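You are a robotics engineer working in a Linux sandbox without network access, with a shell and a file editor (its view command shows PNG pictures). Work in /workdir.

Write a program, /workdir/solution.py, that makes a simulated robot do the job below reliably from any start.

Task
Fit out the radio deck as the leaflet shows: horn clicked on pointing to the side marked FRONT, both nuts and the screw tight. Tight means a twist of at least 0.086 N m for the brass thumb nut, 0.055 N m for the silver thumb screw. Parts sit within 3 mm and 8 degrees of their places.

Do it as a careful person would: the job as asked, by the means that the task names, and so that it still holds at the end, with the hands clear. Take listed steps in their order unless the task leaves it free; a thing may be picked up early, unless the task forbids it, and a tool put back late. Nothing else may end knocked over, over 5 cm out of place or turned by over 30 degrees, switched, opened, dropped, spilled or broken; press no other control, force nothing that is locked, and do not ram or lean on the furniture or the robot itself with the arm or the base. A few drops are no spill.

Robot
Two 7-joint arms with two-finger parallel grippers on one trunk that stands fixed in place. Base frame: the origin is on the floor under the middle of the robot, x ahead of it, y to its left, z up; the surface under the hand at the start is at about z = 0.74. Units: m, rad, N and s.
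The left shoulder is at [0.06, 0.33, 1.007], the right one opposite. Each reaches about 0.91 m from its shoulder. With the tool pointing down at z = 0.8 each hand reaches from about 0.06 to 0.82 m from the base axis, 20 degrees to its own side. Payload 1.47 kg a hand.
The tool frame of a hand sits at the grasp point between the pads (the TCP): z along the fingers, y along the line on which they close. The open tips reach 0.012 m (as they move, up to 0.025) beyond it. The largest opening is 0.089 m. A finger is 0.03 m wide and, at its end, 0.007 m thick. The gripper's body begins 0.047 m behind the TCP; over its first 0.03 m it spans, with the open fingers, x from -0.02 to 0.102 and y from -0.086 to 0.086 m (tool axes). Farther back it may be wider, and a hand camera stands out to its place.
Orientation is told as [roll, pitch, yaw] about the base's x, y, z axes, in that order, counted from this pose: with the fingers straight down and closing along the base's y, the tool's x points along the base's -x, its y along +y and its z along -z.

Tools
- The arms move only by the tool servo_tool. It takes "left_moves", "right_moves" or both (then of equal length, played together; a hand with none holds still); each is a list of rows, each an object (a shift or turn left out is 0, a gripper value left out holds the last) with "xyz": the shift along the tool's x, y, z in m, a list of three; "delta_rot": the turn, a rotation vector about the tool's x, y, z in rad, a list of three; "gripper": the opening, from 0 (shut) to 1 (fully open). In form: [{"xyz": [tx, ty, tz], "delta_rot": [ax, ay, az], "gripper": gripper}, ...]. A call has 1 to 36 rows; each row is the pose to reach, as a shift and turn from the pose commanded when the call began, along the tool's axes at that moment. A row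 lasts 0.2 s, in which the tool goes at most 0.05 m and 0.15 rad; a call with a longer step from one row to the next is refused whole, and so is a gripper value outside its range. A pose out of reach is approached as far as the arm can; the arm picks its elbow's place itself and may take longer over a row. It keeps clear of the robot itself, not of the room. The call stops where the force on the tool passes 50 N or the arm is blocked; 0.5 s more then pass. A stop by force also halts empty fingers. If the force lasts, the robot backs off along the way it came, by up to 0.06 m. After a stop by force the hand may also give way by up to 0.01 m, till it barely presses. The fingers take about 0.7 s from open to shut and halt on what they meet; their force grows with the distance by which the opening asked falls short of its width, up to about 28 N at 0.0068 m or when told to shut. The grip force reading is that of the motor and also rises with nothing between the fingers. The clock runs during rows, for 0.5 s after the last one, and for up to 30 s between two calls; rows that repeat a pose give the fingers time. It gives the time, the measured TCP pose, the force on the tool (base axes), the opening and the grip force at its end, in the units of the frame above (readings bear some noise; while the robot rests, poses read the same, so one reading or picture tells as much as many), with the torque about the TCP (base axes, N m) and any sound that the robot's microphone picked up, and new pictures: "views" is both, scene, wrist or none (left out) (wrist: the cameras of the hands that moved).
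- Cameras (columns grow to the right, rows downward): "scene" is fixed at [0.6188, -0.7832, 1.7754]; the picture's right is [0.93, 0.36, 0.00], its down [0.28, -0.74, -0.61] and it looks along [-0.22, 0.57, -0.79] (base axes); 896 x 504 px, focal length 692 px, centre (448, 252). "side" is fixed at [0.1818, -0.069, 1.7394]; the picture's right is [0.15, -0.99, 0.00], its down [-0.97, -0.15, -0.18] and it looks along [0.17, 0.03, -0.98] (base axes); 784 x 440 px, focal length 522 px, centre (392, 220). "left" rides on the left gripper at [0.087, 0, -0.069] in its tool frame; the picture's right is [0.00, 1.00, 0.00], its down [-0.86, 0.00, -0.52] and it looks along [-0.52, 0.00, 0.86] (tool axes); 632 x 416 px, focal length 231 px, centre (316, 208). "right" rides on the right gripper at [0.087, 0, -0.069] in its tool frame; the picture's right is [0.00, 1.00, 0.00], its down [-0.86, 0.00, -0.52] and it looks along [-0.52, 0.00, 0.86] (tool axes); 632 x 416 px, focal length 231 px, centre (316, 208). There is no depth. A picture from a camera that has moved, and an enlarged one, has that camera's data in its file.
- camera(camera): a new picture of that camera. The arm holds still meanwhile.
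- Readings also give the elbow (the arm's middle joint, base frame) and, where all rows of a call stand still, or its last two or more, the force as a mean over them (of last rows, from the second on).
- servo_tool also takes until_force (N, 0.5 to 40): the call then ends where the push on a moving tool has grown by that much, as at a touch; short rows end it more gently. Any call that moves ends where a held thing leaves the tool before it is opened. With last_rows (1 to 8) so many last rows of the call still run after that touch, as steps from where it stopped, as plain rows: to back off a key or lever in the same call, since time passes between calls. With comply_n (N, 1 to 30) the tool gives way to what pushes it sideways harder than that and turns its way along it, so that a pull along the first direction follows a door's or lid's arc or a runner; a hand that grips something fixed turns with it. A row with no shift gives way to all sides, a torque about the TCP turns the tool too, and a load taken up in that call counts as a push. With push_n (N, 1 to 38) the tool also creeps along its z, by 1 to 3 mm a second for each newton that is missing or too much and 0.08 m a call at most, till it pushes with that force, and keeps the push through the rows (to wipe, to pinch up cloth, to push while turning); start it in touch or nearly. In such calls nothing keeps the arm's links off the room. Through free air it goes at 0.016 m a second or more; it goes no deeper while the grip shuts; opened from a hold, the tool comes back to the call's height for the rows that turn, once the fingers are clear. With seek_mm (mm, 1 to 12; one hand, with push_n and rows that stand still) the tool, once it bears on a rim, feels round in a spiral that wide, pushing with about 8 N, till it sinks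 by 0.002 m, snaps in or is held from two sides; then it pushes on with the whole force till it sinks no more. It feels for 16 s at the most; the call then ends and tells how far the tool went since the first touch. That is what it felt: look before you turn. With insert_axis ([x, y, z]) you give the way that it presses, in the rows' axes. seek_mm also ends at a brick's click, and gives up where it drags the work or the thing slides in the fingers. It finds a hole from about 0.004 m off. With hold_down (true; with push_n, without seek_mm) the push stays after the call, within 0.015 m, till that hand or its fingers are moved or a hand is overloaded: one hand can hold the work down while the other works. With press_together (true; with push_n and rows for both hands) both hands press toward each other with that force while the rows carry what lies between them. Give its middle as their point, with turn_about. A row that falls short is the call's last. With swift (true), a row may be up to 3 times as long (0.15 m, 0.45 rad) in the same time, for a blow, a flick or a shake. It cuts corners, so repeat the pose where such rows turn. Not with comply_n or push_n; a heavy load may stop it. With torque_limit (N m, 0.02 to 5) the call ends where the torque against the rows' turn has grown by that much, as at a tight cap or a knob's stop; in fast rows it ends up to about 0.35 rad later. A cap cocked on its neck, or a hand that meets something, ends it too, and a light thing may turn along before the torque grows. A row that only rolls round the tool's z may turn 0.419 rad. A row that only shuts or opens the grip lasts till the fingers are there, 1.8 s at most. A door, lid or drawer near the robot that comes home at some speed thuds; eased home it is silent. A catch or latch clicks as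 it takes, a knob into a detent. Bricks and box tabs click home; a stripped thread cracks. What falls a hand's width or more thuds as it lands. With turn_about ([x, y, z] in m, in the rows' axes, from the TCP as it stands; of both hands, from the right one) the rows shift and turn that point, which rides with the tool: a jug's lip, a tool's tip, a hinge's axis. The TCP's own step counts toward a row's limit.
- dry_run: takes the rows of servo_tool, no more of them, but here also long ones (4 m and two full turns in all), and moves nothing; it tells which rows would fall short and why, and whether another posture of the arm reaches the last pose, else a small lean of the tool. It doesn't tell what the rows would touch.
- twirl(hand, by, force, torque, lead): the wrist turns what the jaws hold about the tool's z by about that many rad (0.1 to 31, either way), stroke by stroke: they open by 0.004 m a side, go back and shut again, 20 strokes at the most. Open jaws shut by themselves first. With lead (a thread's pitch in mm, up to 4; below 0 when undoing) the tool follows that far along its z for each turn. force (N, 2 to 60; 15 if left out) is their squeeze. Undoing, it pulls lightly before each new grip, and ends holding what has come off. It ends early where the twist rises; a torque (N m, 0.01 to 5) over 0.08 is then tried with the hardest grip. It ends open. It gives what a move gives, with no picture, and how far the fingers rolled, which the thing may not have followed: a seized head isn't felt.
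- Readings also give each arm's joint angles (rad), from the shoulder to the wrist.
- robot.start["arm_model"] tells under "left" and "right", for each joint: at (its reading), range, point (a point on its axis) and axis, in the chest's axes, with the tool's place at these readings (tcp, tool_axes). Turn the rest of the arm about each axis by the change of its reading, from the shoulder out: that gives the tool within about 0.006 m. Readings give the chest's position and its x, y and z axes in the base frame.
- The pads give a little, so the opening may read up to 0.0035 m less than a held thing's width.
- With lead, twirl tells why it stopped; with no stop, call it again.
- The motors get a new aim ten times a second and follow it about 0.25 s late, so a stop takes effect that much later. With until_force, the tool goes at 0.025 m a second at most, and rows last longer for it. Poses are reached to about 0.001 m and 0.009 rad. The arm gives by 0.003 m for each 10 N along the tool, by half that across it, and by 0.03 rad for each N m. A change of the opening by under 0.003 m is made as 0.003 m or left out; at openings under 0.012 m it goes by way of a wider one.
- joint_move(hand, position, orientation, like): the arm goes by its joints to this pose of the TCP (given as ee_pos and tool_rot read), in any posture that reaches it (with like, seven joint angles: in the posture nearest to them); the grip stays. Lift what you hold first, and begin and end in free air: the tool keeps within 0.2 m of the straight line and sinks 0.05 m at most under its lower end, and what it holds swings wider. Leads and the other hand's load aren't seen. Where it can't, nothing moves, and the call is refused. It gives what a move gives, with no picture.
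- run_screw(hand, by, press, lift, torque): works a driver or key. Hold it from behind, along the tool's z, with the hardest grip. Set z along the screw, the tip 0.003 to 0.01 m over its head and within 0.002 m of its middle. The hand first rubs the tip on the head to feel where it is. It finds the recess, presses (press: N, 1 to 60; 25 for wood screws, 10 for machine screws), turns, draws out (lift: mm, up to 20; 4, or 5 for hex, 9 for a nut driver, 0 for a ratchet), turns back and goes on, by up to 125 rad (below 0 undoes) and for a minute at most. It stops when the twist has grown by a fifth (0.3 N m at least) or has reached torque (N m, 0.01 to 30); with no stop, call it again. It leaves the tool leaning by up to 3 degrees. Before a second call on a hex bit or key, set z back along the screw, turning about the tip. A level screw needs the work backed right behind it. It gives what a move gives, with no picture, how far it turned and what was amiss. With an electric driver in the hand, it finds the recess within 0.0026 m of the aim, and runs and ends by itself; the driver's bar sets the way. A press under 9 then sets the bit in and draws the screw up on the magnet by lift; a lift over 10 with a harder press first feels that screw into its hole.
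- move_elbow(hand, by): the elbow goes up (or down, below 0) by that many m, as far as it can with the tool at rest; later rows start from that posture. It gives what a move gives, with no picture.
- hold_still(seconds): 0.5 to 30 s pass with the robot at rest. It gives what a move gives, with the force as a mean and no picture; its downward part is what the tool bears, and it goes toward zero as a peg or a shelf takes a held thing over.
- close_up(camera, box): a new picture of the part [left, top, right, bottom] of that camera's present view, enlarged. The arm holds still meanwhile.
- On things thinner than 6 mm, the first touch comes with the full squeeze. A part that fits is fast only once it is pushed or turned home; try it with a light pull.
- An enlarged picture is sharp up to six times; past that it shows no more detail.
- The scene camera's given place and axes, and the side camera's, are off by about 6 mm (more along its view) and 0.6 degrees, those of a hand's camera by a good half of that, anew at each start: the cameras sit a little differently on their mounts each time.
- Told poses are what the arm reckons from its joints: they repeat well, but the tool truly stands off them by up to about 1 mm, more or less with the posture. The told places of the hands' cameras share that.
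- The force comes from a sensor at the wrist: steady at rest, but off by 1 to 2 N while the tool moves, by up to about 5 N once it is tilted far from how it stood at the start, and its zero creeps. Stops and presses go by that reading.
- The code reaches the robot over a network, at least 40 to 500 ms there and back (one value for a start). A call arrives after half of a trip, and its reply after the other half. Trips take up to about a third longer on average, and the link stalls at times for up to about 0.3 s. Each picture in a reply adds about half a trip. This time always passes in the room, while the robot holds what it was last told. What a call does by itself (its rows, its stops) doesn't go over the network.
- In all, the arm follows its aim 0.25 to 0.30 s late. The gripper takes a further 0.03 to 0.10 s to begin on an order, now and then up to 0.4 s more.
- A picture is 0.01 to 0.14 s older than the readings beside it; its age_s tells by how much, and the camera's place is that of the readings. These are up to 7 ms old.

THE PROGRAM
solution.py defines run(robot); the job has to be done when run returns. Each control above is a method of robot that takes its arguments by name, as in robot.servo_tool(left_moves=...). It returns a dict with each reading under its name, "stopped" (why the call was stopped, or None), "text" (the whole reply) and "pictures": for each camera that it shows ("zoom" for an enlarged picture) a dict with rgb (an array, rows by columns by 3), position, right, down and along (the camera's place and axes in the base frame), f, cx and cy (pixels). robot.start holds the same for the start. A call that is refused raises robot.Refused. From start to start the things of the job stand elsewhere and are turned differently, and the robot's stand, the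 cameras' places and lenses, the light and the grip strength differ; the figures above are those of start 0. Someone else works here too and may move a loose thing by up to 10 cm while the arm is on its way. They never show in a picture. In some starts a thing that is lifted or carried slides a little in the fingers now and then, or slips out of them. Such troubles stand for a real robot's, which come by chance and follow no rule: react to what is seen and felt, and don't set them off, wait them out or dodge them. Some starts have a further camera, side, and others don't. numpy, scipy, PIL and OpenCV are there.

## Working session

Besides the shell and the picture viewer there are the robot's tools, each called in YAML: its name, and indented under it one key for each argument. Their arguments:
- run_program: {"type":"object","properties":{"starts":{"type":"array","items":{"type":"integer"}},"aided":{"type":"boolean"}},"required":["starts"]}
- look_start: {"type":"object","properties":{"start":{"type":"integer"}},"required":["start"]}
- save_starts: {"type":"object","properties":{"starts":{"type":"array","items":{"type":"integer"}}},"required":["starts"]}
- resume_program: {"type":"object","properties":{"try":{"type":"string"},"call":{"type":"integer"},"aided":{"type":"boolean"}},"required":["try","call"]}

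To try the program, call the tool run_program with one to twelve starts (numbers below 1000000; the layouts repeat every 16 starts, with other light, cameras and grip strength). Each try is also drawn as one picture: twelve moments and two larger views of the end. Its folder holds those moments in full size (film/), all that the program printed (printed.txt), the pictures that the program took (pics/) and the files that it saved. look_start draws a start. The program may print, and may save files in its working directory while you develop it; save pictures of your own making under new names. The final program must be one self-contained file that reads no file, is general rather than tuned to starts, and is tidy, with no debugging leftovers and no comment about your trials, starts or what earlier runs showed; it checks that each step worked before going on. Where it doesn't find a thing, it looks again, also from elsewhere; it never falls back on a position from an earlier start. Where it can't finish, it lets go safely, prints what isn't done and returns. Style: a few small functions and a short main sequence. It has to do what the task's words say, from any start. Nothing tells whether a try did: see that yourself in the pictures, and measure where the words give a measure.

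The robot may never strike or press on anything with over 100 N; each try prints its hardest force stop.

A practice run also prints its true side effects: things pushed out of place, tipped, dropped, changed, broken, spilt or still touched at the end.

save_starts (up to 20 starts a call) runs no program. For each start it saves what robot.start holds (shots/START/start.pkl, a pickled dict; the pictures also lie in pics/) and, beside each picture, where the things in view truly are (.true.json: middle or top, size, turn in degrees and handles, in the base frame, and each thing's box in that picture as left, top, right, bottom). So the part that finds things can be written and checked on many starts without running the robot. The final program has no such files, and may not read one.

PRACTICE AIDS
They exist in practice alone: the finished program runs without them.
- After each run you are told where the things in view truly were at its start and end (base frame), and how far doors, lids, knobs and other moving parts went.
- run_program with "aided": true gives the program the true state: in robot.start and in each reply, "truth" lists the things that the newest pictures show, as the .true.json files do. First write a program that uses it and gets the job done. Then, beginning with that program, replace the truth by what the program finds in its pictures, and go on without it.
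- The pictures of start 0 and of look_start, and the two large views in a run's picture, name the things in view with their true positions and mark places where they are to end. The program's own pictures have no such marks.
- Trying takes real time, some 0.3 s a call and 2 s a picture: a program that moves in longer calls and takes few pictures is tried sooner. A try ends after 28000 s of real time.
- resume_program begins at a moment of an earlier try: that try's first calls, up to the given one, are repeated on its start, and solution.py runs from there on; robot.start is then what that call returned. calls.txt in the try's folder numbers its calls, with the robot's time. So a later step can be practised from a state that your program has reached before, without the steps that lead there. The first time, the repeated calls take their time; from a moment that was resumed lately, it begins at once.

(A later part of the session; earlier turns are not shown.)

```bash
cd /workdir && cat src/f_plan.py src/g_move.py src/h_see.py
```

```text
# ---------------------------------------------------------------- the parts, and how to take them where they belong

TABLE = -10 * MM
LEANS = np.radians(np.add.outer([0, 90, 180, -90], [0, 15, 35, 45, 55, 75]).ravel())
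PAD_SPOTS = np.array([(0, 7), (0, 5), (0, 3.2), (9, 5), (-9, 5), (9, 3.2), (-9, 3.2), (11, 3.8), (-11, 3.8),
                      (12.5, 5), (-12.5, 5)]) * MM
YAWS = np.radians(np.arange(0, 360, 15))
ROOM_TO_TAKE, ROOM_TO_LEAVE = 10 * MM, 4.5 * MM


def grasps_of(pinches):
    """Tool poses in a part's frame, with their widths and how loosely they hold.

    A pinch is the yaw of the line on which the fingers close (None: the part's z), the width and the point taken.
    """
    poses, widths, costs = [], [], []
    for yaw, width, point in pinches:
        frame = pose(np.array(point) * MM, (np.pi / 2, 0, 0) if yaw is None else (0, 0, yaw - np.pi / 2))
        for flip in (0, np.pi):
            for lean in LEANS:
                T = frame @ pose(turn=(0, np.pi + lean, 0)) @ flat(0, 0, 0, flip)
                for aside, deep in PAD_SPOTS:
                    poses.append(T @ pose((aside, 0, deep - tip_reach(width * MM))))
                    widths.append(width * MM)
                    costs.append(60 * (0.007 - deep) + 40 * abs(aside))
    return np.array(poses), np.array(widths), np.array(costs)


class Part:
    """ups are the directions of its own frame that can point up while it lies still, the usual one first.

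    It is put into its seat by the first of its pinches; the others only serve to move it.
    x is its place on the deck. levels are its heights (mm): where it begins to go in, where it is surely in,
    where it is let go, and where it ends. It comes down aside of x where something stands close by.
    """

    def __init__(self, name, shape, ups, pinches, x, levels, yaws=(0,), aside=0):
        self.name, self.shape, self.yaws, self.lead_in = name, shape, yaws, np.array([aside, 0, 7]) * MM
        self.entry, self.inside, self.level, self.home = np.array(levels) * MM
        self.seat = pose((x * MM, 0, self.level))
        self.middle = (shape.points.min(0) + shape.points.max(0)) / 2
        self.radius = norm(shape.points - self.middle).max()
        self.rests = [self.resting(pose(turn=swing(up, UP))) for up in ups]
        self.grasps, self.widths, self.looseness = grasps_of(pinches)
        self.seating = np.arange(len(self.grasps)) < len(self.grasps) / len(pinches)
        self.round = len(yaws) > 2
        self.pose, self.grasp, self.held, self.misses = None, None, None, []
        self.seated, self.fast, self.done = False, False, False

    def resting(self, T):
        """The pose turned as T, with its middle over the origin and its lowest point at z = 0."""
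        return pose((*-apply(T, self.middle)[:2], -apply(T, self.shape.points)[:, 2].min())) @ T

    def twins(self, T):
        """The poses that look the same as T. Of a round part on its side, those with x level."""
        if self.round and abs(T[2, 2]) < 0.7:
            return [T @ flat(0, 0, 0, np.arctan2(-T[2, 0], T[2, 1]))]
        return [T @ flat(0, 0, 0, yaw) for yaw in self.yaws]

    def like(self, T, other):
        """The pose that looks the same as T and is turned the least from the other."""
        if self.round:
            return T @ flat(0, 0, 0, yaw_of(inv(T) @ other))
        return min(self.twins(T), key=lambda twin: norm(turn_of(inv(twin) @ other)))

    def offset(self, T, other):
        """How far apart, and how far turned from each other, two poses of the part are."""
        return norm(apply(T, self.middle) - apply(other, self.middle)), norm(turn_of(inv(self.like(T, other)) @ other))

    @property
    def place(self):
        return apply(self.pose, self.middle)


def make_parts():
    across = np.pi / 2
    servo = Part("servo", servo_shape(), [UP, Y, -Y], [(across, 19.7, (0, 0, 30)), (0, 54.7, (0, 0, 24))],
                 -48, (45.5, 19.2, 16, 16))
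    clamp = Part("clamp", clamp_shape(), [UP], [(across, 30, (x, 0, 4.2)) for x in (0, -28, 28)],
                 -48, (57.2, 47.2, 44.2, 44.2), (0, np.pi))
    nuts = [Part(name, nut_shape(), [UP, Y], [(0, 14.2, (0, 0, 6.3))], x, (57.2, 54.9, 53.9, 49.6), YAWS)
            for name, x in (("first nut", -13), ("second nut", -83))]
    horn = Part("horn", horn_shape(), [UP, -UP, X, -X], [(0, 14.1, (0, 0, 6.2)), (across, 35.9, (0, -10.9, 6.2))],
                -58, (60.8, 59.2, 58, 56.3))
    screw = Part("screw", screw_shape(), [UP, Y, -UP], [(0, 12.6, (0, 0, 15)), (None, 18.9, (0, 0, 9.6))],
                 -58, (64, 60.6, 60.1, 57), YAWS)
    pack = Part("pack", pack_shape(), [UP, -UP, Y, -Y, X, -X], [(across, 46.7, (0, 0, 20)), (None, 24.5, (0, 0, 12.2))],
                42.6, (30.5, 20.5, 17.7, 17.7), aside=6)
    return [servo, clamp, *nuts, horn, screw, pack]


def lattice(x0, x1, y0, y1, z0, z1, spacing=9.0):
    """Points on the faces of a box (mm)."""
    ticks = [np.linspace(a, b, int((b - a) / spacing) + 2) for a, b in ((x0, x1), (y0, y1), (z0, z1))]
    points = grid(*ticks)
    return points[((points == points.min(0)) | (points == points.max(0))).any(1)] * MM


def finger_points(opening):
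    """The outlines of the fingers' plates and spines, in the tool's frame."""
    plate = np.vstack([rounded(15.6, 0, 38), np.c_[np.arange(-10.5, 11, 3), np.zeros(8)],
                       [(x, y) for x in (-15.6, 15.6) for y in range(6, 36, 4)]])
    spine = np.array([(x, y) for x in (-8.2, -2.7, 2.7, 8.2) for y in (6, 14, 25, 40)])
    points = np.vstack([np.c_[outline, np.full(len(outline), z)]
                        for outline, z in ((plate, 0.2), (plate, 3.8), (plate, 7.3), (spine, 11), (spine, 14))]) * MM
    return np.vstack([apply(T, points) for T in finger_poses(opening)])


def body_points(opening):
    """The gripper's links, its body and camera, and the wrist, in the tool's frame."""
    links = opening / MM / 2 + 42
    camera = apply(pose((0.087, 0, -0.069), (0, -0.547, 0)), lattice(-13, 13, -14, 14, -26, 1))
    return np.vstack([lattice(-19, 19, -links + 20, links - 20, -30, -22), lattice(-20, 20, -links, links, -80, -47, 13),
                      lattice(-58, 38, -45, 45, -140, -90, 16), lattice(-48, 48, -48, 48, -290, -150, 24), camera])


class Relief:
    """The heights of what stands on the table, on a grid of 1 mm, for a hand to keep clear of."""
    HALF = np.array([480, 380])

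    def __init__(self, parts):
        x, y = np.indices(2 * self.HALF + 1) * MM - self.HALF[:, None, None] * MM
        leaflet, neighbours = np.clip((y - 0.122) * 1.45, 0, 0.28), 0.07 * (x < -0.355)
        self.exact = TABLE + np.maximum(leaflet, neighbours)
        for shape, T in [(BOARD, np.eye(4)), (DECK, np.eye(4))] + [(p.shape, p.pose) for p in parts if p.pose is not None]:
            self.draw(shape, T)
        self.near, self.wide = (ndimage.maximum_filter(self.exact, size) for size in (3, 17))
        self.low = ndimage.minimum_filter(self.exact, 5)

    def cells(self, points):
        cells = np.clip(np.rint(points[..., :2] / MM).astype(int) + self.HALF, 0, 2 * self.HALF)
        return cells[..., 0], cells[..., 1]

    def draw(self, shape, T):
        i, j = self.cells(apply(T, shape.points))
        i, j = np.mgrid[i.min():i.max() + 1, j.min():j.max() + 1].reshape(2, -1)
        ground = np.c_[(np.c_[i, j] - self.HALF) * MM, np.full(len(i), TABLE)]
        depth = shape.depth(apply(inv(T), ground + UP), apply(inv(T), ground))
        self.exact[i, j] = np.maximum(self.exact[i, j], TABLE + depth)

    def gap(self, heights, poses, points):
        """For each pose, how far the lowest of the points that ride with it is above the heights."""
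        placed = points @ np.swapaxes(poses[..., :3, :3], -1, -2) + poses[..., None, :3, 3]
        return (placed[..., 2] - heights[self.cells(placed)]).min(-1)


def grasp_costs(hands, relief, part, T, room, seated=False, cramped=np.inf):
    """For each hand and grasp, the cost of holding the part that way at pose T; infinite where it can't be done."""
    tools = T @ part.grasps
    lean, skew = angle(tools[:, :3, 2], -UP), abs(tools[:, 2, 1])
    costs = np.array([hand.strain(tools) + hand.strain(raised(tools, 0.04)) for hand in hands]) / 2
    costs += part.looseness + 1.5 * lean + 2 * skew + [[0.1 * hand.parked] for hand in hands]
    for miss in part.misses:
        costs += 1.5 * (abs(tools - miss)[:, :3] < (0.3, 0.3, 0.3, 0.02)).all((1, 2))
    costs[:, (lean > 1.1) | (skew > 0.75)] = np.inf
    if seated:
        costs[:, (tools[:, 2, 0] < -0.3) | ~part.seating] = np.inf
    if seated and "nut" in part.name:
        costs[:, (lean > 0.01) | (norm(part.grasps[:, :2, 3]) > 1 * MM)] = np.inf
    for width in np.unique(part.widths):
        some = np.flatnonzero(np.isfinite(costs).any(0) & (part.widths == width))
        fingers = np.vstack([finger_points(width), finger_points(width + room)])
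        tips = relief.gap(relief.near, tools[some], fingers)
        body = relief.gap(relief.wide, tools[some], body_points(width + room))
        tight = 200 * np.maximum(0, 1.3 * MM - tips) + 30 * np.maximum(0, 0.025 - body)
        tight += np.where(tips > 0.4 * MM, 0, cramped)
        costs[:, some] += np.where((tips > -1.2 * MM) & (body > 6 * MM), tight, np.inf)
    return costs


def free_spots(relief, radius, count=4):
    """Places on the board with room round them, well apart from one another."""
    clear = ndimage.distance_transform_edt(abs(relief.exact) < 0.5 * MM) * MM
    clear = np.minimum(clear, radius + 0.03) - 0.05 * norm(np.indices(clear.shape).T - relief.HALF).T * MM
    spots = []
    for _ in range(count):
        cell = np.array(np.unravel_index(clear.argmax(), clear.shape))
        spots.append((cell - relief.HALF) * MM)
        clear[max(0, cell[0] - 70):cell[0] + 70, max(0, cell[1] - 70):cell[1] + 70] = -1
    return spots


def stops_for(part, relief, rests):
    """Poses in which the part could be set down on the board."""
    stops = [flat(*spot, 0, yaw) @ rest for spot in free_spots(relief, part.radius) for rest in rests for yaw in YAWS[::2]]
    return [T for T in stops if relief.gap(relief.wide, T, part.shape.points) > -0.5 * MM]


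def plan(hands, relief, part):
    """The hand, the grasp and the pose to set the part down in: its seat, or a stop on the way to a better grasp.

    Also tells whether it is the seat. None where no hand has a clear way to take the part.
    """
    def costs_at(poses, room, **options):
        return np.array([grasp_costs(hands, relief, part, T, room, **options) for T in poses])
    twins, seats = part.twins(part.pose), part.twins(part.seat)
    here, ahead, stops = costs_at(twins, ROOM_TO_TAKE, cramped=6), costs_at(seats, ROOM_TO_LEAVE, seated=True), []
    if (here.min(0) + ahead).min() > 6:
        stops = stops_for(part, relief, part.rests[1:] if part.name == "screw" else part.rests)
        there, best = costs_at(stops, ROOM_TO_TAKE), ahead.min(0)
        for _ in range(2):
            via = there + (there + best).min((1, 2))[:, None, None] + 1
            best = np.minimum(best, via.min(0))
        ahead = np.concatenate([ahead, via])
    total = here.min(0) + ahead
    if not np.isfinite(total.min()):
        return None
    goal, hand, grasp = np.unravel_index(total.argmin(), total.shape)
    part.pose = twins[here[:, hand, grasp].argmin()]
    return hands[hand], grasp, (seats + stops)[goal], goal < len(seats)


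def rough_plan(hands, relief, part):
    """The hand, an upright pose round any piece of the part, the opening, and the shift that leads into the open."""
    points = apply(part.pose, part.shape.points)
    ground, options = points[:, 2].min(), []
    for yaw, share in product(YAWS, (0, 0.3, 0.6, 1)):
        frame = flat(*part.place[:2], ground + 2.5 * MM + tip_reach(0.018), yaw) @ DOWN
        x, y, _ = apply(inv(frame), points).T
        for aside in share * np.array([x.min() - 0.008, x.max() + 0.008]):
            y_between = y[abs(x - aside) < 0.017]
            opening = np.clip(np.ptp(y_between) + 6 * MM, 0.015, FULL_OPENING)
            T = frame @ pose((aside, (y_between.min() + y_between.max()) / 2, 0))
            outline = np.vstack([finger_points(opening), finger_points(opening - 8 * MM), body_points(opening)])
            if opening < FULL_OPENING and relief.gap(relief.near, T, outline) > 0.4 * MM:
                options += [(hand.strain(T) + share + 10 * opening, hand, T, opening) for hand in hands]
    cost, hand, T, opening = min(options, key=lambda option: option[0], default=[np.inf] * 4)
    if np.isinf(cost):
        part.pose = None
        raise Trouble("no hand has a clear way to take it")
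    clear = ndimage.distance_transform_edt(relief.exact < ground + 2 * MM).clip(0, 30)

    def room(way):
        return sum(clear[relief.cells(points + t * way)].min() for t in (0.2, 0.5, 1)) - 200 * way[1]
    return hand, T, opening, max(circle(0, 0, 0.025, 1 * MM, 24), key=room)


# ---------------------------------------------------------------- moving about

class Job:
    def __init__(self, robot):
        self.hands = [Hand(robot, side) for side in ("left", "right")]
        self.hand, self.parts, self.looks = self.hands[0], make_parts(), []

    def relief(self, without=None):
        return Relief([part for part in self.parts if part is not without])

    def screen(self, picture, without=None):
        """Tells a picture which known things may stand in front of what is looked for."""
        known = [(DECK, np.eye(4))] * (without is not DECK)
        known += [(part.shape, part.pose) for part in self.parts if part.pose is not None and part is not without]
        picture.screens = picture.screens[:2] + [(shape, T, -0.2 * MM) for shape, T in known]
        return picture


def glide(hand, way, opening=None):
    """Through free air, by way of some poses."""
    way = [hand.tool, *way]
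    if not hand.follow([T for a, b in zip(way, way[1:]) for T in between(a, b, 0.03)], opening):
        raise Trouble(f"the {hand.side} arm was stopped: {hand.reply['stopped']}")


def travel(hand, goal, relief=None, cargo=np.zeros((0, 3)), margin=0.03, opening=None):
    """Goes up, across and down to goal, with the hand and the cargo's points a margin above everything."""
    poses = np.array(hand.leg(goal))
    lifts = np.zeros(len(poses))
    if relief is not None:
        points = np.vstack([finger_points(opening or hand.width), finger_points(hand.width), cargo,
                            body_points(max(hand.width, opening or 0))])
        lifts = ndimage.maximum_filter1d(np.maximum(0, margin - relief.gap(relief.wide, poses, points)), 5)
    way = [raised(T, lift) for T, lift in zip(poses, lifts)]
    glide(hand, way[:1] * 2)
    for first in range(0, len(way), 24):
        glide(hand, way[first:first + 24], opening)
        hand.raise_elbow()
    if not hand.is_at(way[-1]):
        glide(hand, way[-1:])
    if not hand.is_at(way[-1]):
        glide(hand, [raised(hand.tool, 0.08)])
        hand.jump(raised(way[-1], 0.09))
        glide(hand, way[-1:], opening)
    if not hand.is_at(way[-1]):
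        raise Trouble(f"the {hand.side} arm does not reach")
    glide(hand, [goal])


def park(hand, relief=None):
    if not hand.parked:
        aside = hand.shoulder + hand.base[:3, :3] @ (0.27, 0.17 * hand.sign, 0.02)
        travel(hand, hand.rolled(aside, -UP, -0.5 * hand.sign), relief, margin=0.08)
        hand.parked = True


def bring_out(job, hand, relief=None):
    """Makes room for a hand to work."""
    park(job.hands[hand is job.hands[0]], relief)
    job.hand, hand.parked = hand, False


def overlook(hand, spot, height, ahead, lean=0.3):
    """The tool pose that has the camera straight above a spot, with the fingers on the side opposite to ahead."""
    out = unit(np.array([*ahead[:2], 0]))
    T = pose(turn=lean * np.cross(out, UP)) @ flat(0, 0, 0, np.arctan2(-out[1], -out[0])) @ DOWN
    return pose(spot + height * UP - apply(T, hand.mount[:3, 3])) @ T


# ---------------------------------------------------------------- finding the deck

def board_in(picture, level):
    """The pose of the green board in a picture, up to a half turn; None unless it is all there."""
    red, green, blue = cv2.GaussianBlur(picture.smooth, (0, 0), 1).transpose(2, 0, 1)
    mask = ((green > 1.12 * red + 3) & (green > blue + 2)).astype(np.uint8)
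    mask = cv2.morphologyEx(mask, cv2.MORPH_OPEN, np.ones((3, 3)))
    for outline in cv2.findContours(cv2.dilate(mask, np.ones((9, 9))), cv2.RETR_EXTERNAL, cv2.CHAIN_APPROX_NONE)[0]:
        within = cv2.drawContours(np.zeros_like(mask), [outline], 0, 1, -1) & mask
        points = picture.at_height(np.argwhere(within)[:, ::-1].astype(float), level)
        centre, size, turn = cv2.minAreaRect(points[:, :2].astype(np.float32))
        if abs(max(size) - 0.595) < 0.035 and abs(min(size) - 0.215) < 0.025:
            return flat(*centre, level, np.radians(turn + 90 * (size[0] < size[1])))
    return None


def find_deck(job):
    """Looks down from high above until the board is in view, and anchors both hands to the deck on it."""
    hand = job.hands[0]
    bring_out(job, hand)
    for x, y in ((0.5, 0.02), (0.62, 0.1), (0.42, -0.08), (0.5, 0.25), (0.55, -0.15)):
        travel(hand, overlook(hand, np.array([x, y, 0.75]), 0.44, X, 0.45), opening=FULL_OPENING)
        fit_fingers(hand)
        board = board_in(hand.picture(), 0.74 - TABLE)
        if board is not None:
            picture = hand.picture(board[:3, 3], 0.12)
            deck, found = max((fit_pose(DECK, picture, board @ flat(0, 0, 0, yaw), (0.01, 0.01, 0.002, 0.002, 0.002, 0.03),
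                                        (15, 6)) for yaw in (0, np.pi)), key=lambda fit: fit[1].mean())
            if found.mean() > 0.5:
                for each in job.hands:
                    each.anchor(flat(*deck[:3, 3], yaw_of(deck)))
                return
    raise Trouble("the deck is nowhere to be seen")


def fit_fingers(hand):
    """Finds how the camera truly sits from where it sees the fingers. Returns the picture."""
    picture = hand.picture(hand.tool[:3, 3], 0.04)
    picture.screens, fingers = [], finger_poses(hand.width)
    x, found = fit_edges([(FINGER, picture)] * 2,
                         lambda x: [inv(hand.mount @ hand.fix @ pose(x[:3], x[3:])) @ T for T in fingers],
                         [0.004] * 3 + [0.006] * 3, (9, 4, 2))
    if found.mean() > 0.6:
        hand.fix = hand.fix @ pose(x[:3], x[3:])
    return picture


def calibrate(job, hand):
    """Sees the servo's well from four sides, and fits the camera's seat and the deck's pose together."""
    relief, well = job.relief(), np.array([-0.048, 0, 0.04])
    bring_out(job, hand, relief)
    out = (well - hand.shoulder) * (1, 1, 0)
    at = well + 0.07 * UP - unit(out) * max(0, norm(out) - 0.66)
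    pictures, close = [], []
    for roll in (-2.2, -0.75, 0.75, 2.2):
        travel(hand, hand.rolled(at, -UP, roll * hand.sign), relief, opening=0.06)
        if abs(roll) < 1:
            close.append(fit_fingers(hand))
        pictures.append(hand.picture(well, 0.05))
    views = [(DECK, picture) for picture in pictures] + [(FINGER, picture) for picture in close for _ in range(2)]
    fingers = finger_poses(hand.width) * len(close)

    def seen_at(x):
        fix, deck, slack = hand.fix @ pose(x[:3], x[3:6]), pose(x[6:9], x[9:12]), pose(x[12:15], x[15:])
        return [inv(p.told @ fix) @ deck for p in pictures] + [inv(hand.mount @ fix) @ slack @ T for T in fingers]
    spread = [0.002] * 3 + [0.006] * 3 + [0.006, 0.006, 0.003, 0.002, 0.002, 0.02] + [0.0006] * 3 + [0.002] * 3
    x, found = fit_edges(views, seen_at, spread, (8, 4, 2))
    if found.mean() < 0.6:
        raise Trouble(f"the {hand.side} camera does not make out the deck")
    hand.fix, slack = hand.fix @ pose(x[:3], x[3:6]), pose(x[12:15], x[15:])
    hand.mount, hand.tool = inv(slack) @ hand.mount, hand.tool @ slack
    hand.anchor(pose(x[6:9], x[9:12]))
```

```bash
cd /workdir && cat src/i_find.py src/j_carry.py
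```

```text
# ---------------------------------------------------------------- finding the parts

LOOKOUTS = [(0, (-0.165, -0.04), 0.36, Y), (1, (0.165, -0.04), 0.36, Y), (0, (-0.04, -0.07), 0.3, Y + X),
            (1, (0.04, -0.07), 0.3, Y - X), (0, (-0.24, -0.1), 0.27, Y - X), (1, (0.25, -0.1), 0.27, Y + X)]
FAIR_SHARE, GOOD_SHARE, SURE_SHARE = 0.63, 0.8, 0.93


def tint(rgb, colour):
    """How much (0 to 1) pixels are of a colour."""
    r, g, b = np.moveaxis(np.log(rgb + 10.0), -1, 0)
    ruddy, golden = r - g, g - b
    margin = {"grey": 0.2 - np.maximum(abs(ruddy), 0.8 * abs(golden)), "red": ruddy - 0.7, "blue": -0.3 - golden,
              "yellow": 0.7 * np.minimum(golden - np.maximum(0.5, 0.33 + 1.3 * ruddy), 0.4 + 2 * ruddy)}[colour]
    return np.clip(0.5 + 6 * margin, 0, 1)


def likeness(shape, picture, T):
    """How well (0 to 1) the worst of a shape's colours shows where it should. Glare counts as half."""
    shares, eye = [], apply(inv(T), picture.camera[:3, 3])
    for colour, marks in shape.marks.items():
        points = apply(T, marks[shape.depth(eye, marks) == 0])
        uv = picture.project(points[~picture.screened(points)])
        if picture.inside(uv).sum() > 2:
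            rgb = sample(picture.smooth, uv[None, picture.inside(uv)])
            shares.append(np.maximum(tint(rgb, colour), 0.5 * (rgb[..., :2].min(-1) > 230)).mean())
    return min(shares, default=0)


def stands_out(image, size):
    """What is left of an image when all patches wider than size are taken away."""
    return cv2.morphologyEx(image.astype(np.float32), cv2.MORPH_TOPHAT, np.ones((size, size)))


def paint(part, rgb):
    """How much each cell (1 mm) of a plan of the table has of the look that sets this part apart."""
    light = rgb.max(-1) / np.median(rgb.max(-1))
    if part.name == "servo":
        return stands_out(tint(rgb, "grey") * (light < 0.65), 58)
    if part.name == "screw":
        return stands_out(tint(rgb, "grey") * (light > 0.65), 21)
    if part.round:
        return stands_out(np.log((rgb[..., 1] + 6) / (rgb[..., 2] + 6)), 19) * tint(rgb, "yellow")
    return tint(rgb, next(iter(part.shape.marks)))


def sightings(job, part, picture, on_deck, count=4):
    """The places where a picture shows a patch of the part's look and size, the likeliest first."""
    points = np.moveaxis(np.mgrid[-0.35:0.35:MM, -0.19:0.135:MM], 0, -1)
    points = np.dstack([points, np.full(points.shape[:2], part.middle[2])])
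    uv, heed = picture.project(points), np.ones(picture.rgb.shape[:2], np.float32)
    for shape, T, _ in job.screen(picture, part).screens:
        outline = cv2.convexHull(picture.project(apply(T, shape.points)).astype(np.int32))
        cv2.fillConvexPoly(heed, outline, 0.3 * (on_deck and shape is DECK and part.name != "servo"))
    look = paint(part, sample(picture.smooth, uv)) * sample(cv2.erode(heed, np.ones((3, 3))), uv) * picture.inside(uv)
    score = cv2.GaussianBlur(look, (0, 0), 0.5 * part.radius / MM, borderType=cv2.BORDER_CONSTANT)
    peaks = (score == ndimage.maximum_filter(score, int(1.5 * part.radius / MM))) & (score > 0.06)
    return [np.average(points, (0, 1), look * (norm(points - peak) < 1.3 * part.radius) + 1e-9)
            for peak in points[peaks][np.argsort(-score[peaks])[:count]]]


def settled(part, T, picture, relief):
    """A fitted pose put right by the knowledge that the part lies on something."""
    T = part.twins(T)[0]
    up = max((sign * rest[2, :3] for rest in part.rests for sign in (1, -1)), key=lambda up: up @ T[2, :3])
    if angle(up, T[2, :3]) < (0.14 if part.round else 0.05):
        T = turned(T, swing(T[:3, :3] @ up, UP), apply(T, part.middle))
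    gap, ray = relief.gap(relief.low, T, part.shape.points), apply(T, part.middle) - picture.camera[:3, 3]
    return pose(-gap * ray / ray[2]) @ T if -15 * MM < gap < 4 * MM else T


def slid(part, picture, T, reach):
    """A pose shifted across the view, by up to reach, onto the picture's edges, and how well it lies there."""
    _, uv, normals = visible_edges(part.shape, picture, inv(picture.camera) @ T)
    if len(uv) < 30:
        return 0, T
    middle = apply(T, part.middle)
    shift, score = best_slide(picture, uv, normals, reach * picture.f / norm(middle - picture.camera[:3, 3]))
    T = pose(picture.at_height(picture.project(middle) + shift, middle[2]) - middle) @ T
    return score * (1 + likeness(part.shape, picture, T)), T


def tipped(part, picture, T):
    """Tips, turns and lifts a guess step by step while it lies better on the picture's edges."""
    reach = 0.001 + 0.1 * part.radius
    score, T = slid(part, picture, T, reach)
    for _ in range(6):
        middle = apply(T, part.middle)
        ray = unit(middle - picture.camera[:3, 3])
        steps = [turned(T, sign * turn, middle) for sign in (1, -1) for turn in (0.13 * X, 0.13 * Y, 0.05 * UP)]
        steps += [pose(sign * 0.006 * ray) @ T for sign in (1, -1) if not part.round]
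        better, step = max((slid(part, picture, step, reach) for step in steps), key=lambda pair: pair[0])
        if better < 1.01 * score:
            break
        score, T = better, step
    return T


def grounds(part, relief, place):
    """The planes that the part may lie on near a place: level ones, and gentle and steep ramps up whatever step is there."""
    ticks = np.linspace(-0.9, 0.9, 21) * part.radius
    offsets = grid(ticks, ticks, [0])
    around = relief.exact[relief.cells(place + offsets)]
    around = np.minimum(around, np.median(around) + 0.01)
    levels = [pose(z * UP) for z in np.unique(np.round(np.percentile(around, [0, 50, 100]), 3))]
    tip = unit(np.cross((around - around.mean()) @ offsets, UP))
    ramps = [pose((around.min() + around.max()) / 2 * UP, slope * tip) for slope in (0.15, 0.3, 0.5, 0.7) if len(levels) > 1]
    return levels, ramps[:2], ramps[2:]


def guesses(part, picture, place, planes, rests, reach):
    """The part laid down near a place in every way, each slid onto the picture's edges; the best few."""
    tried, best = [], []
    for plane, rest in product(planes, rests):
        for yaw in [0] if part.round and abs(rest[2, 2]) > 0.7 else np.radians(np.arange(0, 360, 8)):
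            T = plane @ flat(0, 0, 0, yaw) @ rest
            middle = apply(T, part.middle)
            tried.append(slid(part, picture, pose(picture.at_height(picture.project(place), middle[2]) - middle) @ T, reach))
    for _, T in sorted(tried, key=lambda pair: -pair[0]):
        if len(best) < 5 and all(part.offset(T, other)[1] > 0.3 or abs(T - other)[2, 3] > 5 * MM for other in best):
            best.append(T)
    return best


def trials(part, picture, relief, place, reach):
    """Batches of guesses, from the likely to the unlikely."""
    if part.pose is not None:
        yield [slid(part, picture, part.pose, reach)[1]]
    levels, gentle, steep = grounds(part, relief, place)
    usual, other = np.split(part.rests, [2 if part.name == "screw" else 1])
    for planes, rests in ((levels, usual), (gentle, usual), (steep, usual), (levels, other), (gentle[1:] + steep[1:], other)):
        yield guesses(part, picture, place, planes, rests, reach)


def judge(part, picture, relief, guess, slack):
    """Fits a guess. Gives what speaks for the outcome, the share of its edges that were found, and its pose."""
    T, found = fit_pose(part.shape, picture, guess, (0.005, 0.005, 0.004 * slack, 0.1 * slack, 0.1 * slack, 0.15), (3,))
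    like, gap = likeness(part.shape, picture, T), relief.gap(relief.low, T, part.shape.points)
    expected = part.pose is not None and np.less(part.offset(T, part.pose), (0.005, 0.3)).all()
    odd = int(T[2, 2] < (-0.7 if part.name == "screw" else 0.7)) + int(relief.exact[relief.cells(T[:3, 3])] > 0.01)
    doubt = 0.06 * slack + 0.15 * odd + min(0.25, 30 * max(0, abs(gap) - 2 * MM))
    trust = 1 if expected else 1 - doubt * min(1, 230 / len(found))
    if found.mean() * trust < FAIR_SHARE or len(found) < 40 or like < (0.05 if expected else 0.25):
        return 0, 0, None
    return (found.sum() - 0.7 * (~found).sum()) * (1 + like) * (1 - doubt + 0.2 * expected), found.mean(), T


def recognise(job, part, hand, place):
    """Takes a close-up of a place and sets the part's pose from it, or to None where the part is not there."""
    relief, reach = job.relief(without=part), 0.004 + 0.4 * part.radius
    picture = job.screen(hand.picture(place, part.radius + reach), part)
    picture.screens.append((HOLDER, np.eye(4), 0))
    best = 0, 0, None
    for batch in trials(part, picture, relief, place, reach):
        fits = [judge(part, picture, relief, T, 0.1) for T in batch]
        fits += [judge(part, picture, relief, tipped(part, picture, T), 1) for T in batch[:3]]
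        best = max([best] + fits, key=lambda fit: fit[0])
        if best[1] > GOOD_SHARE and (best[1] > SURE_SHARE or abs(best[2][2, :3]).max() > 0.995):
            break
    if best[2] is not None and not part.round:
        flips = [best[2] @ pose(part.middle, np.pi * axis) @ pose(-part.middle) for axis in (X, Y, UP)]
        best = max([best] + [judge(part, picture, relief, T, 1) for T in flips], key=lambda fit: fit[0])
    part.pose = None if best[2] is None else settled(part, best[2], picture, relief)


def search(job, parts, near):
    """Looks for the parts from one lookout after another until all are found, from fresh and near ones first."""
    def effort(k):
        return job.looks.count(k) + 8 * norm(near[:2] - LOOKOUTS[k][1]) + (k > 1)
    for k in sorted(range(len(LOOKOUTS)), key=effort):
        if any(part.pose is None for part in parts):
            side, spot, height, ahead = LOOKOUTS[k]
            hand, spot, relief = job.hands[side], np.array([*spot, 0]), job.relief()
            job.looks.append(k)
            bring_out(job, hand, relief)
            travel(hand, overlook(hand, spot, height, ahead), relief, margin=0.05, opening=FULL_OPENING)
            picture = hand.picture(spot, 0.52 * height)
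            for part in sorted(parts, key=lambda part: -part.radius):
                for place in sightings(job, part, picture, job.looks.count(k) > 1) if part.pose is None else []:
                    recognise(job, part, hand, place)
                    if part.pose is not None:
                        break


# ---------------------------------------------------------------- taking, carrying and lining up

def backed(T, by):
    return T @ pose((0, 0, -by))


def above(part, tool):
    """The tool pose drawn back from a grasp until the finger tips are well clear of the part."""
    return backed(tool, tip_reach(0.02) - apply(inv(tool) @ part.pose, part.shape.points)[:, 2].min() + 0.016)


def viewpoint(hand, relief, part, tool, opening):
    """The pose over a grasp to look from; more upright where the camera would be too low to judge distance."""
    points = np.vstack([finger_points(opening), body_points(opening)])
    for share in (1, 0.7, 0.4) if tool[2, 0] < -0.3 else ():
        T = above(part, turned(tool, share * swing(tool[:3, 2], -UP), part.place))
        if hand.strain(T) < 2 and relief.gap(relief.near, T, points) > 6 * MM:
            return T
    return above(part, tool)


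def descend(hand, goal):
    """Goes down to a pose, staying a little higher if it touches just short of it. Tells whether it got near enough."""
    if not hand.straight(goal, 0.004, until_force=6) and norm(hand.tool[:3, 3] - goal[:3, 3]) < 3 * MM:
        hand.straight(raised(goal, max(0, hand.tool[2, 3] - goal[2, 3]) + 0.7 * MM))
    return abs((inv(hand.read_pose()) @ goal)[2, 3]) < 2 * MM


def draw_out(job, part):
    """Pinches a part that is hemmed in wherever the fingers get at it, and draws it toward the open."""
    hand, stand, opening, way = rough_plan(job.hands, job.relief(without=part), part)
    bring_out(job, hand, job.relief())
    travel(hand, above(part, stand), job.relief(), opening=opening)
    if descend(hand, stand):
        hand.grip(0)
        hand.straight(pose(way) @ hand.tool, 0.003, until_force=8)
        hand.grip(hand.width + ROOM_TO_TAKE)
    hand.straight(above(part, hand.tool), 0.008)
    part.pose = pose(way) @ part.pose
    recognise(job, part, hand, part.place)


def approach(job, part):
    """Brings a hand over the part, looking again until it lies where the plan has it."""
    for _ in range(7):
        if part.pose is None:
            search(job, [part], job.hand.tool[:3, 3])
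        if part.pose is None:
            raise Trouble("it is nowhere to be seen")
        choice = plan(job.hands, job.relief(without=part), part)
        if choice is None:
            draw_out(job, part)
            continue
        hand, grasp, goal, seated = choice
        planned, relief, opening = part.pose, job.relief(), part.widths[grasp] + ROOM_TO_TAKE
        bring_out(job, hand, relief)
        travel(hand, viewpoint(hand, relief, part, planned @ part.grasps[grasp], opening), relief, opening=opening)
        recognise(job, part, hand, part.place)
        if part.pose is not None and np.less(part.offset(part.pose, planned), (0.004, 0.1)).all():
            part.pose = part.like(part.pose, planned)
            return choice
    raise Trouble("no hand gets at it")


def take(hand, part, grasp):
    """Goes down round the part, shuts the fingers and lifts it."""
    tool = part.pose @ part.grasps[grasp]
    start = above(part, tool)
    glide(hand, [start] * 2)
    if descend(hand, tool):
        short = inv(hand.read_pose()) @ tool
        hand.grip(0)
        if -0.004 < hand.width - part.widths[grasp] < 0.003:
            part.grasp, hand.gripped = grasp, hand.width
            part.held = pose(short[:3, 3] * (1, 0, 1), turn_of(short) * Y) @ inv(part.grasps[grasp])
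            return lift(hand, part, 0.025)
        hand.grip(part.widths[grasp] + ROOM_TO_TAKE)
    part.misses.append(tool)
    hand.straight(start)
    raise Trouble("the fingers did not get round it")


def lift(hand, part, by):
    """Lifts the held part, or lets it go where it holds on to something."""
    if not hand.straight(raised(hand.tool, by), 0.005, until_force=8):
        let_go(hand, part)
        raise Trouble("it does not come loose")


def end_on(hand, part):
    """Whether the camera looks along the axis of a round part in the fingers, and so can't tell how deep it sits."""
    ray = unit(apply(part.held, part.middle) - hand.mount[:3, 3])
    return part.round and abs(ray @ part.held[:3, 2]) > 0.93


def refit(part, picture, guess, spread, slides, axes=np.eye(3)):
    """A part's pose near a guess, and the share of its edges found. A poor fit is begun again from other guesses."""
    def fit_from(start):
        T, found = fit_pose(part.shape, picture, start, spread, slides, axes)
        return T, found.mean(), found.sum()
    first = fit_from(guess)
    others = [turned(guess, by * axis, guess[:3, 3]) for axis in axes.T for by in (-0.3, -0.15, 0.15, 0.3)]
    others += [raised(guess, by * MM) for by in (-3, -6, -9)]
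    fits = [fit_from(start) for start in others if first[1] < 0.85 and not part.round]
    return max([first] + [fit for fit in fits if fit[1] > first[1] + 0.08 and fit[2] > first[2]], key=lambda fit: fit[1])[:2]


def see_held(hand, part, fresh=False):
    """Finds how the part sits in the fingers: freshly taken, or where it has slid to. Tells whether it was made out."""
    picture = hand.picture(apply(hand.tool @ part.held, part.middle), part.radius + 0.005)
    part.pose = guess = hand.tool @ part.held
    axes, spread = hand.tool[:3, :3], (0.002, 0.0004, 0.001, 0.01, 0.08, 0.02)
    if end_on(hand, part):
        axes, spread = guess[:3, :3], (0.002, 0.002, 0.00001, 0.0005, 0.0005, 0.001)
    elif not fresh:
        axes, spread = pose(turn=swing(axes[:, 2], -UP))[:3, :3] @ axes, (0.001, 0.0004, 0.004, 0.01, 0.08, 0.02)
    T, share = refit(part, picture, guess, spread, (5, 2), axes)
    now, before = (picture.project(apply(each, part.shape.points)) for each in (part.like(T, guess), guess))
    moved = norm(now - before).max() * norm(part.place - picture.camera[:3, 3]) / picture.f
    if share > 0.5 and (fresh or moved > 0.3 * MM):
        part.pose = part.like(T, guess)
        part.held = inv(hand.tool) @ part.pose
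    return share > 0.5


def check_held(hand, part, fresh=False):
    if not see_held(hand, part, fresh):
        raise Trouble("it is not in the fingers as it should be")


def see_deck(job, hand, point):
    """Anchors the hand afresh to the deck round a point."""
    picture = job.screen(hand.picture(point, 0.05), DECK)
    for slack, slides in ((1, (4, 2)), (4, (16, 6, 3))):
        spread = (0.002 * slack, 0.002 * slack, 0.0005, 0.001, 0.001, 0.01 * slack)
        deck, found = fit_pose(DECK, picture, np.eye(4), spread, slides)
        if found.mean() > 0.55:
            return hand.anchor(deck)


def carry(job, hand, part, goal, margin=0.012):
    travel(hand, goal @ inv(part.held), job.relief(without=part), apply(part.held, part.shape.points[::5]), margin)


def line_up(job, hand, part, goal, tries):
    """Brings the held part to a pose over the deck, by eye."""
    for _ in range(tries):
        check_held(hand, part)
        see_deck(job, hand, goal[:3, 3])
        now = hand.tool @ part.held
        by = inv(now) @ part.like(goal, now)
        off = norm(apply(by, part.shape.points) - part.shape.points).max()
        if off < 0.6 * MM:
            return
        gain = 1 if off > 2 * MM else 0.6
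        hand.straight(now @ pose(gain * by[:3, 3], gain * turn_of(by)) @ inv(part.held), 0.005)


def let_go(hand, part, room=ROOM_TO_LEAVE):
    part.pose, part.held, hand.gripped = hand.read_pose() @ part.held, None, 0
    hand.grip(hand.width + room)
    hand.straight(above(part, hand.tool), 0.008)


def set_down(job, hand, part, goal, margin=0.012):
    carry(job, hand, part, raised(goal, margin), margin)
    see_held(hand, part)
    hand.straight(raised(part.like(goal, part.pose), -0.004) @ inv(part.held), 0.002, until_force=3)
    let_go(hand, part, ROOM_TO_TAKE)


def fetch(job, part):
    """Gets the part into a grasp that suits its seat, setting it down on the way if need be."""
    for _ in range(5):
        hand, grasp, goal, seated = approach(job, part)
        take(hand, part, grasp)
        check_held(hand, part, fresh=True)
        if seated:
            return hand, goal
        set_down(job, hand, part, goal)
    raise Trouble("no grasp was found that suits its seat")


def gauge(hand, part):
    """Touches the horn beside its hole with the screw's tip, to learn how far the screw stands out of the fingers."""
    start = hand.tool
    hand.straight(pose(-3.8 * MM * Y) @ start)
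    if hand.straight(raised(hand.tool, -0.016), 0.0015, until_force=2):
        raise Trouble("its tip does not meet the horn")
    tip = hand.read_pose() @ part.held
    part.held = inv(hand.read_pose()) @ raised(tip, part.entry - tip[2, 3])
    hand.straight(raised(hand.tool, 0.003))


def feel_round(hand):
    """Seeks the way in along a spiral, and goes back toward its middle if it ran to its end. Returns the report."""
    start = hand.tool
    report = hand.press(5, seek_mm=2)
    if "held from two sides" not in report:
        hand.straight(raised(start, hand.tool[2, 3] - start[2, 3]), 0.001, until_force=3)
    return report


def insert(job, hand, part, seat):
    """Lowers the held part into its seat. Where it catches, the hand gives way sideways, feels round, and looks again."""
    def place():
        return (hand.read_pose() @ part.held)[:3, 3]
    ready = raised(seat, part.entry + 1 * MM - seat[2, 3])
    over = pose(part.lead_in) @ ready
    carry(job, hand, part, over)
    for _ in range(3):
        line_up(job, hand, part, over, 1)
        if end_on(hand, part):
            gauge(hand, part)
        line_up(job, hand, part, ready, 4)
        hand.straight(raised(hand.tool, seat[2, 3] - place()[2] - 1.5 * MM), 0.002, until_force=3)
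        report = hand.press(5, comply_n=1)
        if place()[2] > part.inside:
            report += feel_round(hand)
        part.fast = part.name == "horn" and "snap" in report
        centred = norm((place() - seat[:3, 3])[:2]) < 2.4 * MM
        check_held(hand, part)
        if part.fast or centred and place()[2] < part.inside + 1.4 * MM * ("held from two sides" in report):
            return
        lift(hand, part, over[2, 3] - place()[2])
    raise Trouble("it does not go in")


def measure(job, hand, part, level):
    """Looks for a part in its seat, at a level or as high as it was let go. Returns its pose, or None."""
    seat = part.like(part.seat, part.pose)
    see_deck(job, hand, seat[:3, 3])
    picture = job.screen(hand.picture(apply(seat, part.middle), part.radius + 0.009), part)
    tilt, yaws = (0.1, (0, -0.2, 0.2)) if level > part.home and not part.round else (0.02, (0,))
    guesses = [raised(seat, z - seat[2, 3]) @ flat(0, 0, 0, yaw) for z in {level, part.level} for yaw in yaws]
    T, share = max((refit(part, picture, guess, (0.001, 0.001, 0.003, tilt, tilt, 0.1), (4, 2)) for guess in guesses),
                   key=lambda fit: fit[1])
    return T if share > (0.55 if likeness(part.shape, picture, T) > 0.15 else 0.8) else None


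def step_round(job, hand, part):
    """Brings the hand upright over a part's seat, with the camera on another side."""
    yaw, top = yaw_of(hand.tool @ DOWN), max(apply(T, part.shape.points)[:, 2].max() for T in (part.seat, part.pose))
    views = [flat(*part.seat[:2, 3], top + 0.04, yaw + turn) @ DOWN for turn in (-1.0, 1.0)]
    travel(hand, min(views, key=hand.strain), job.relief(), margin=0.008)
```

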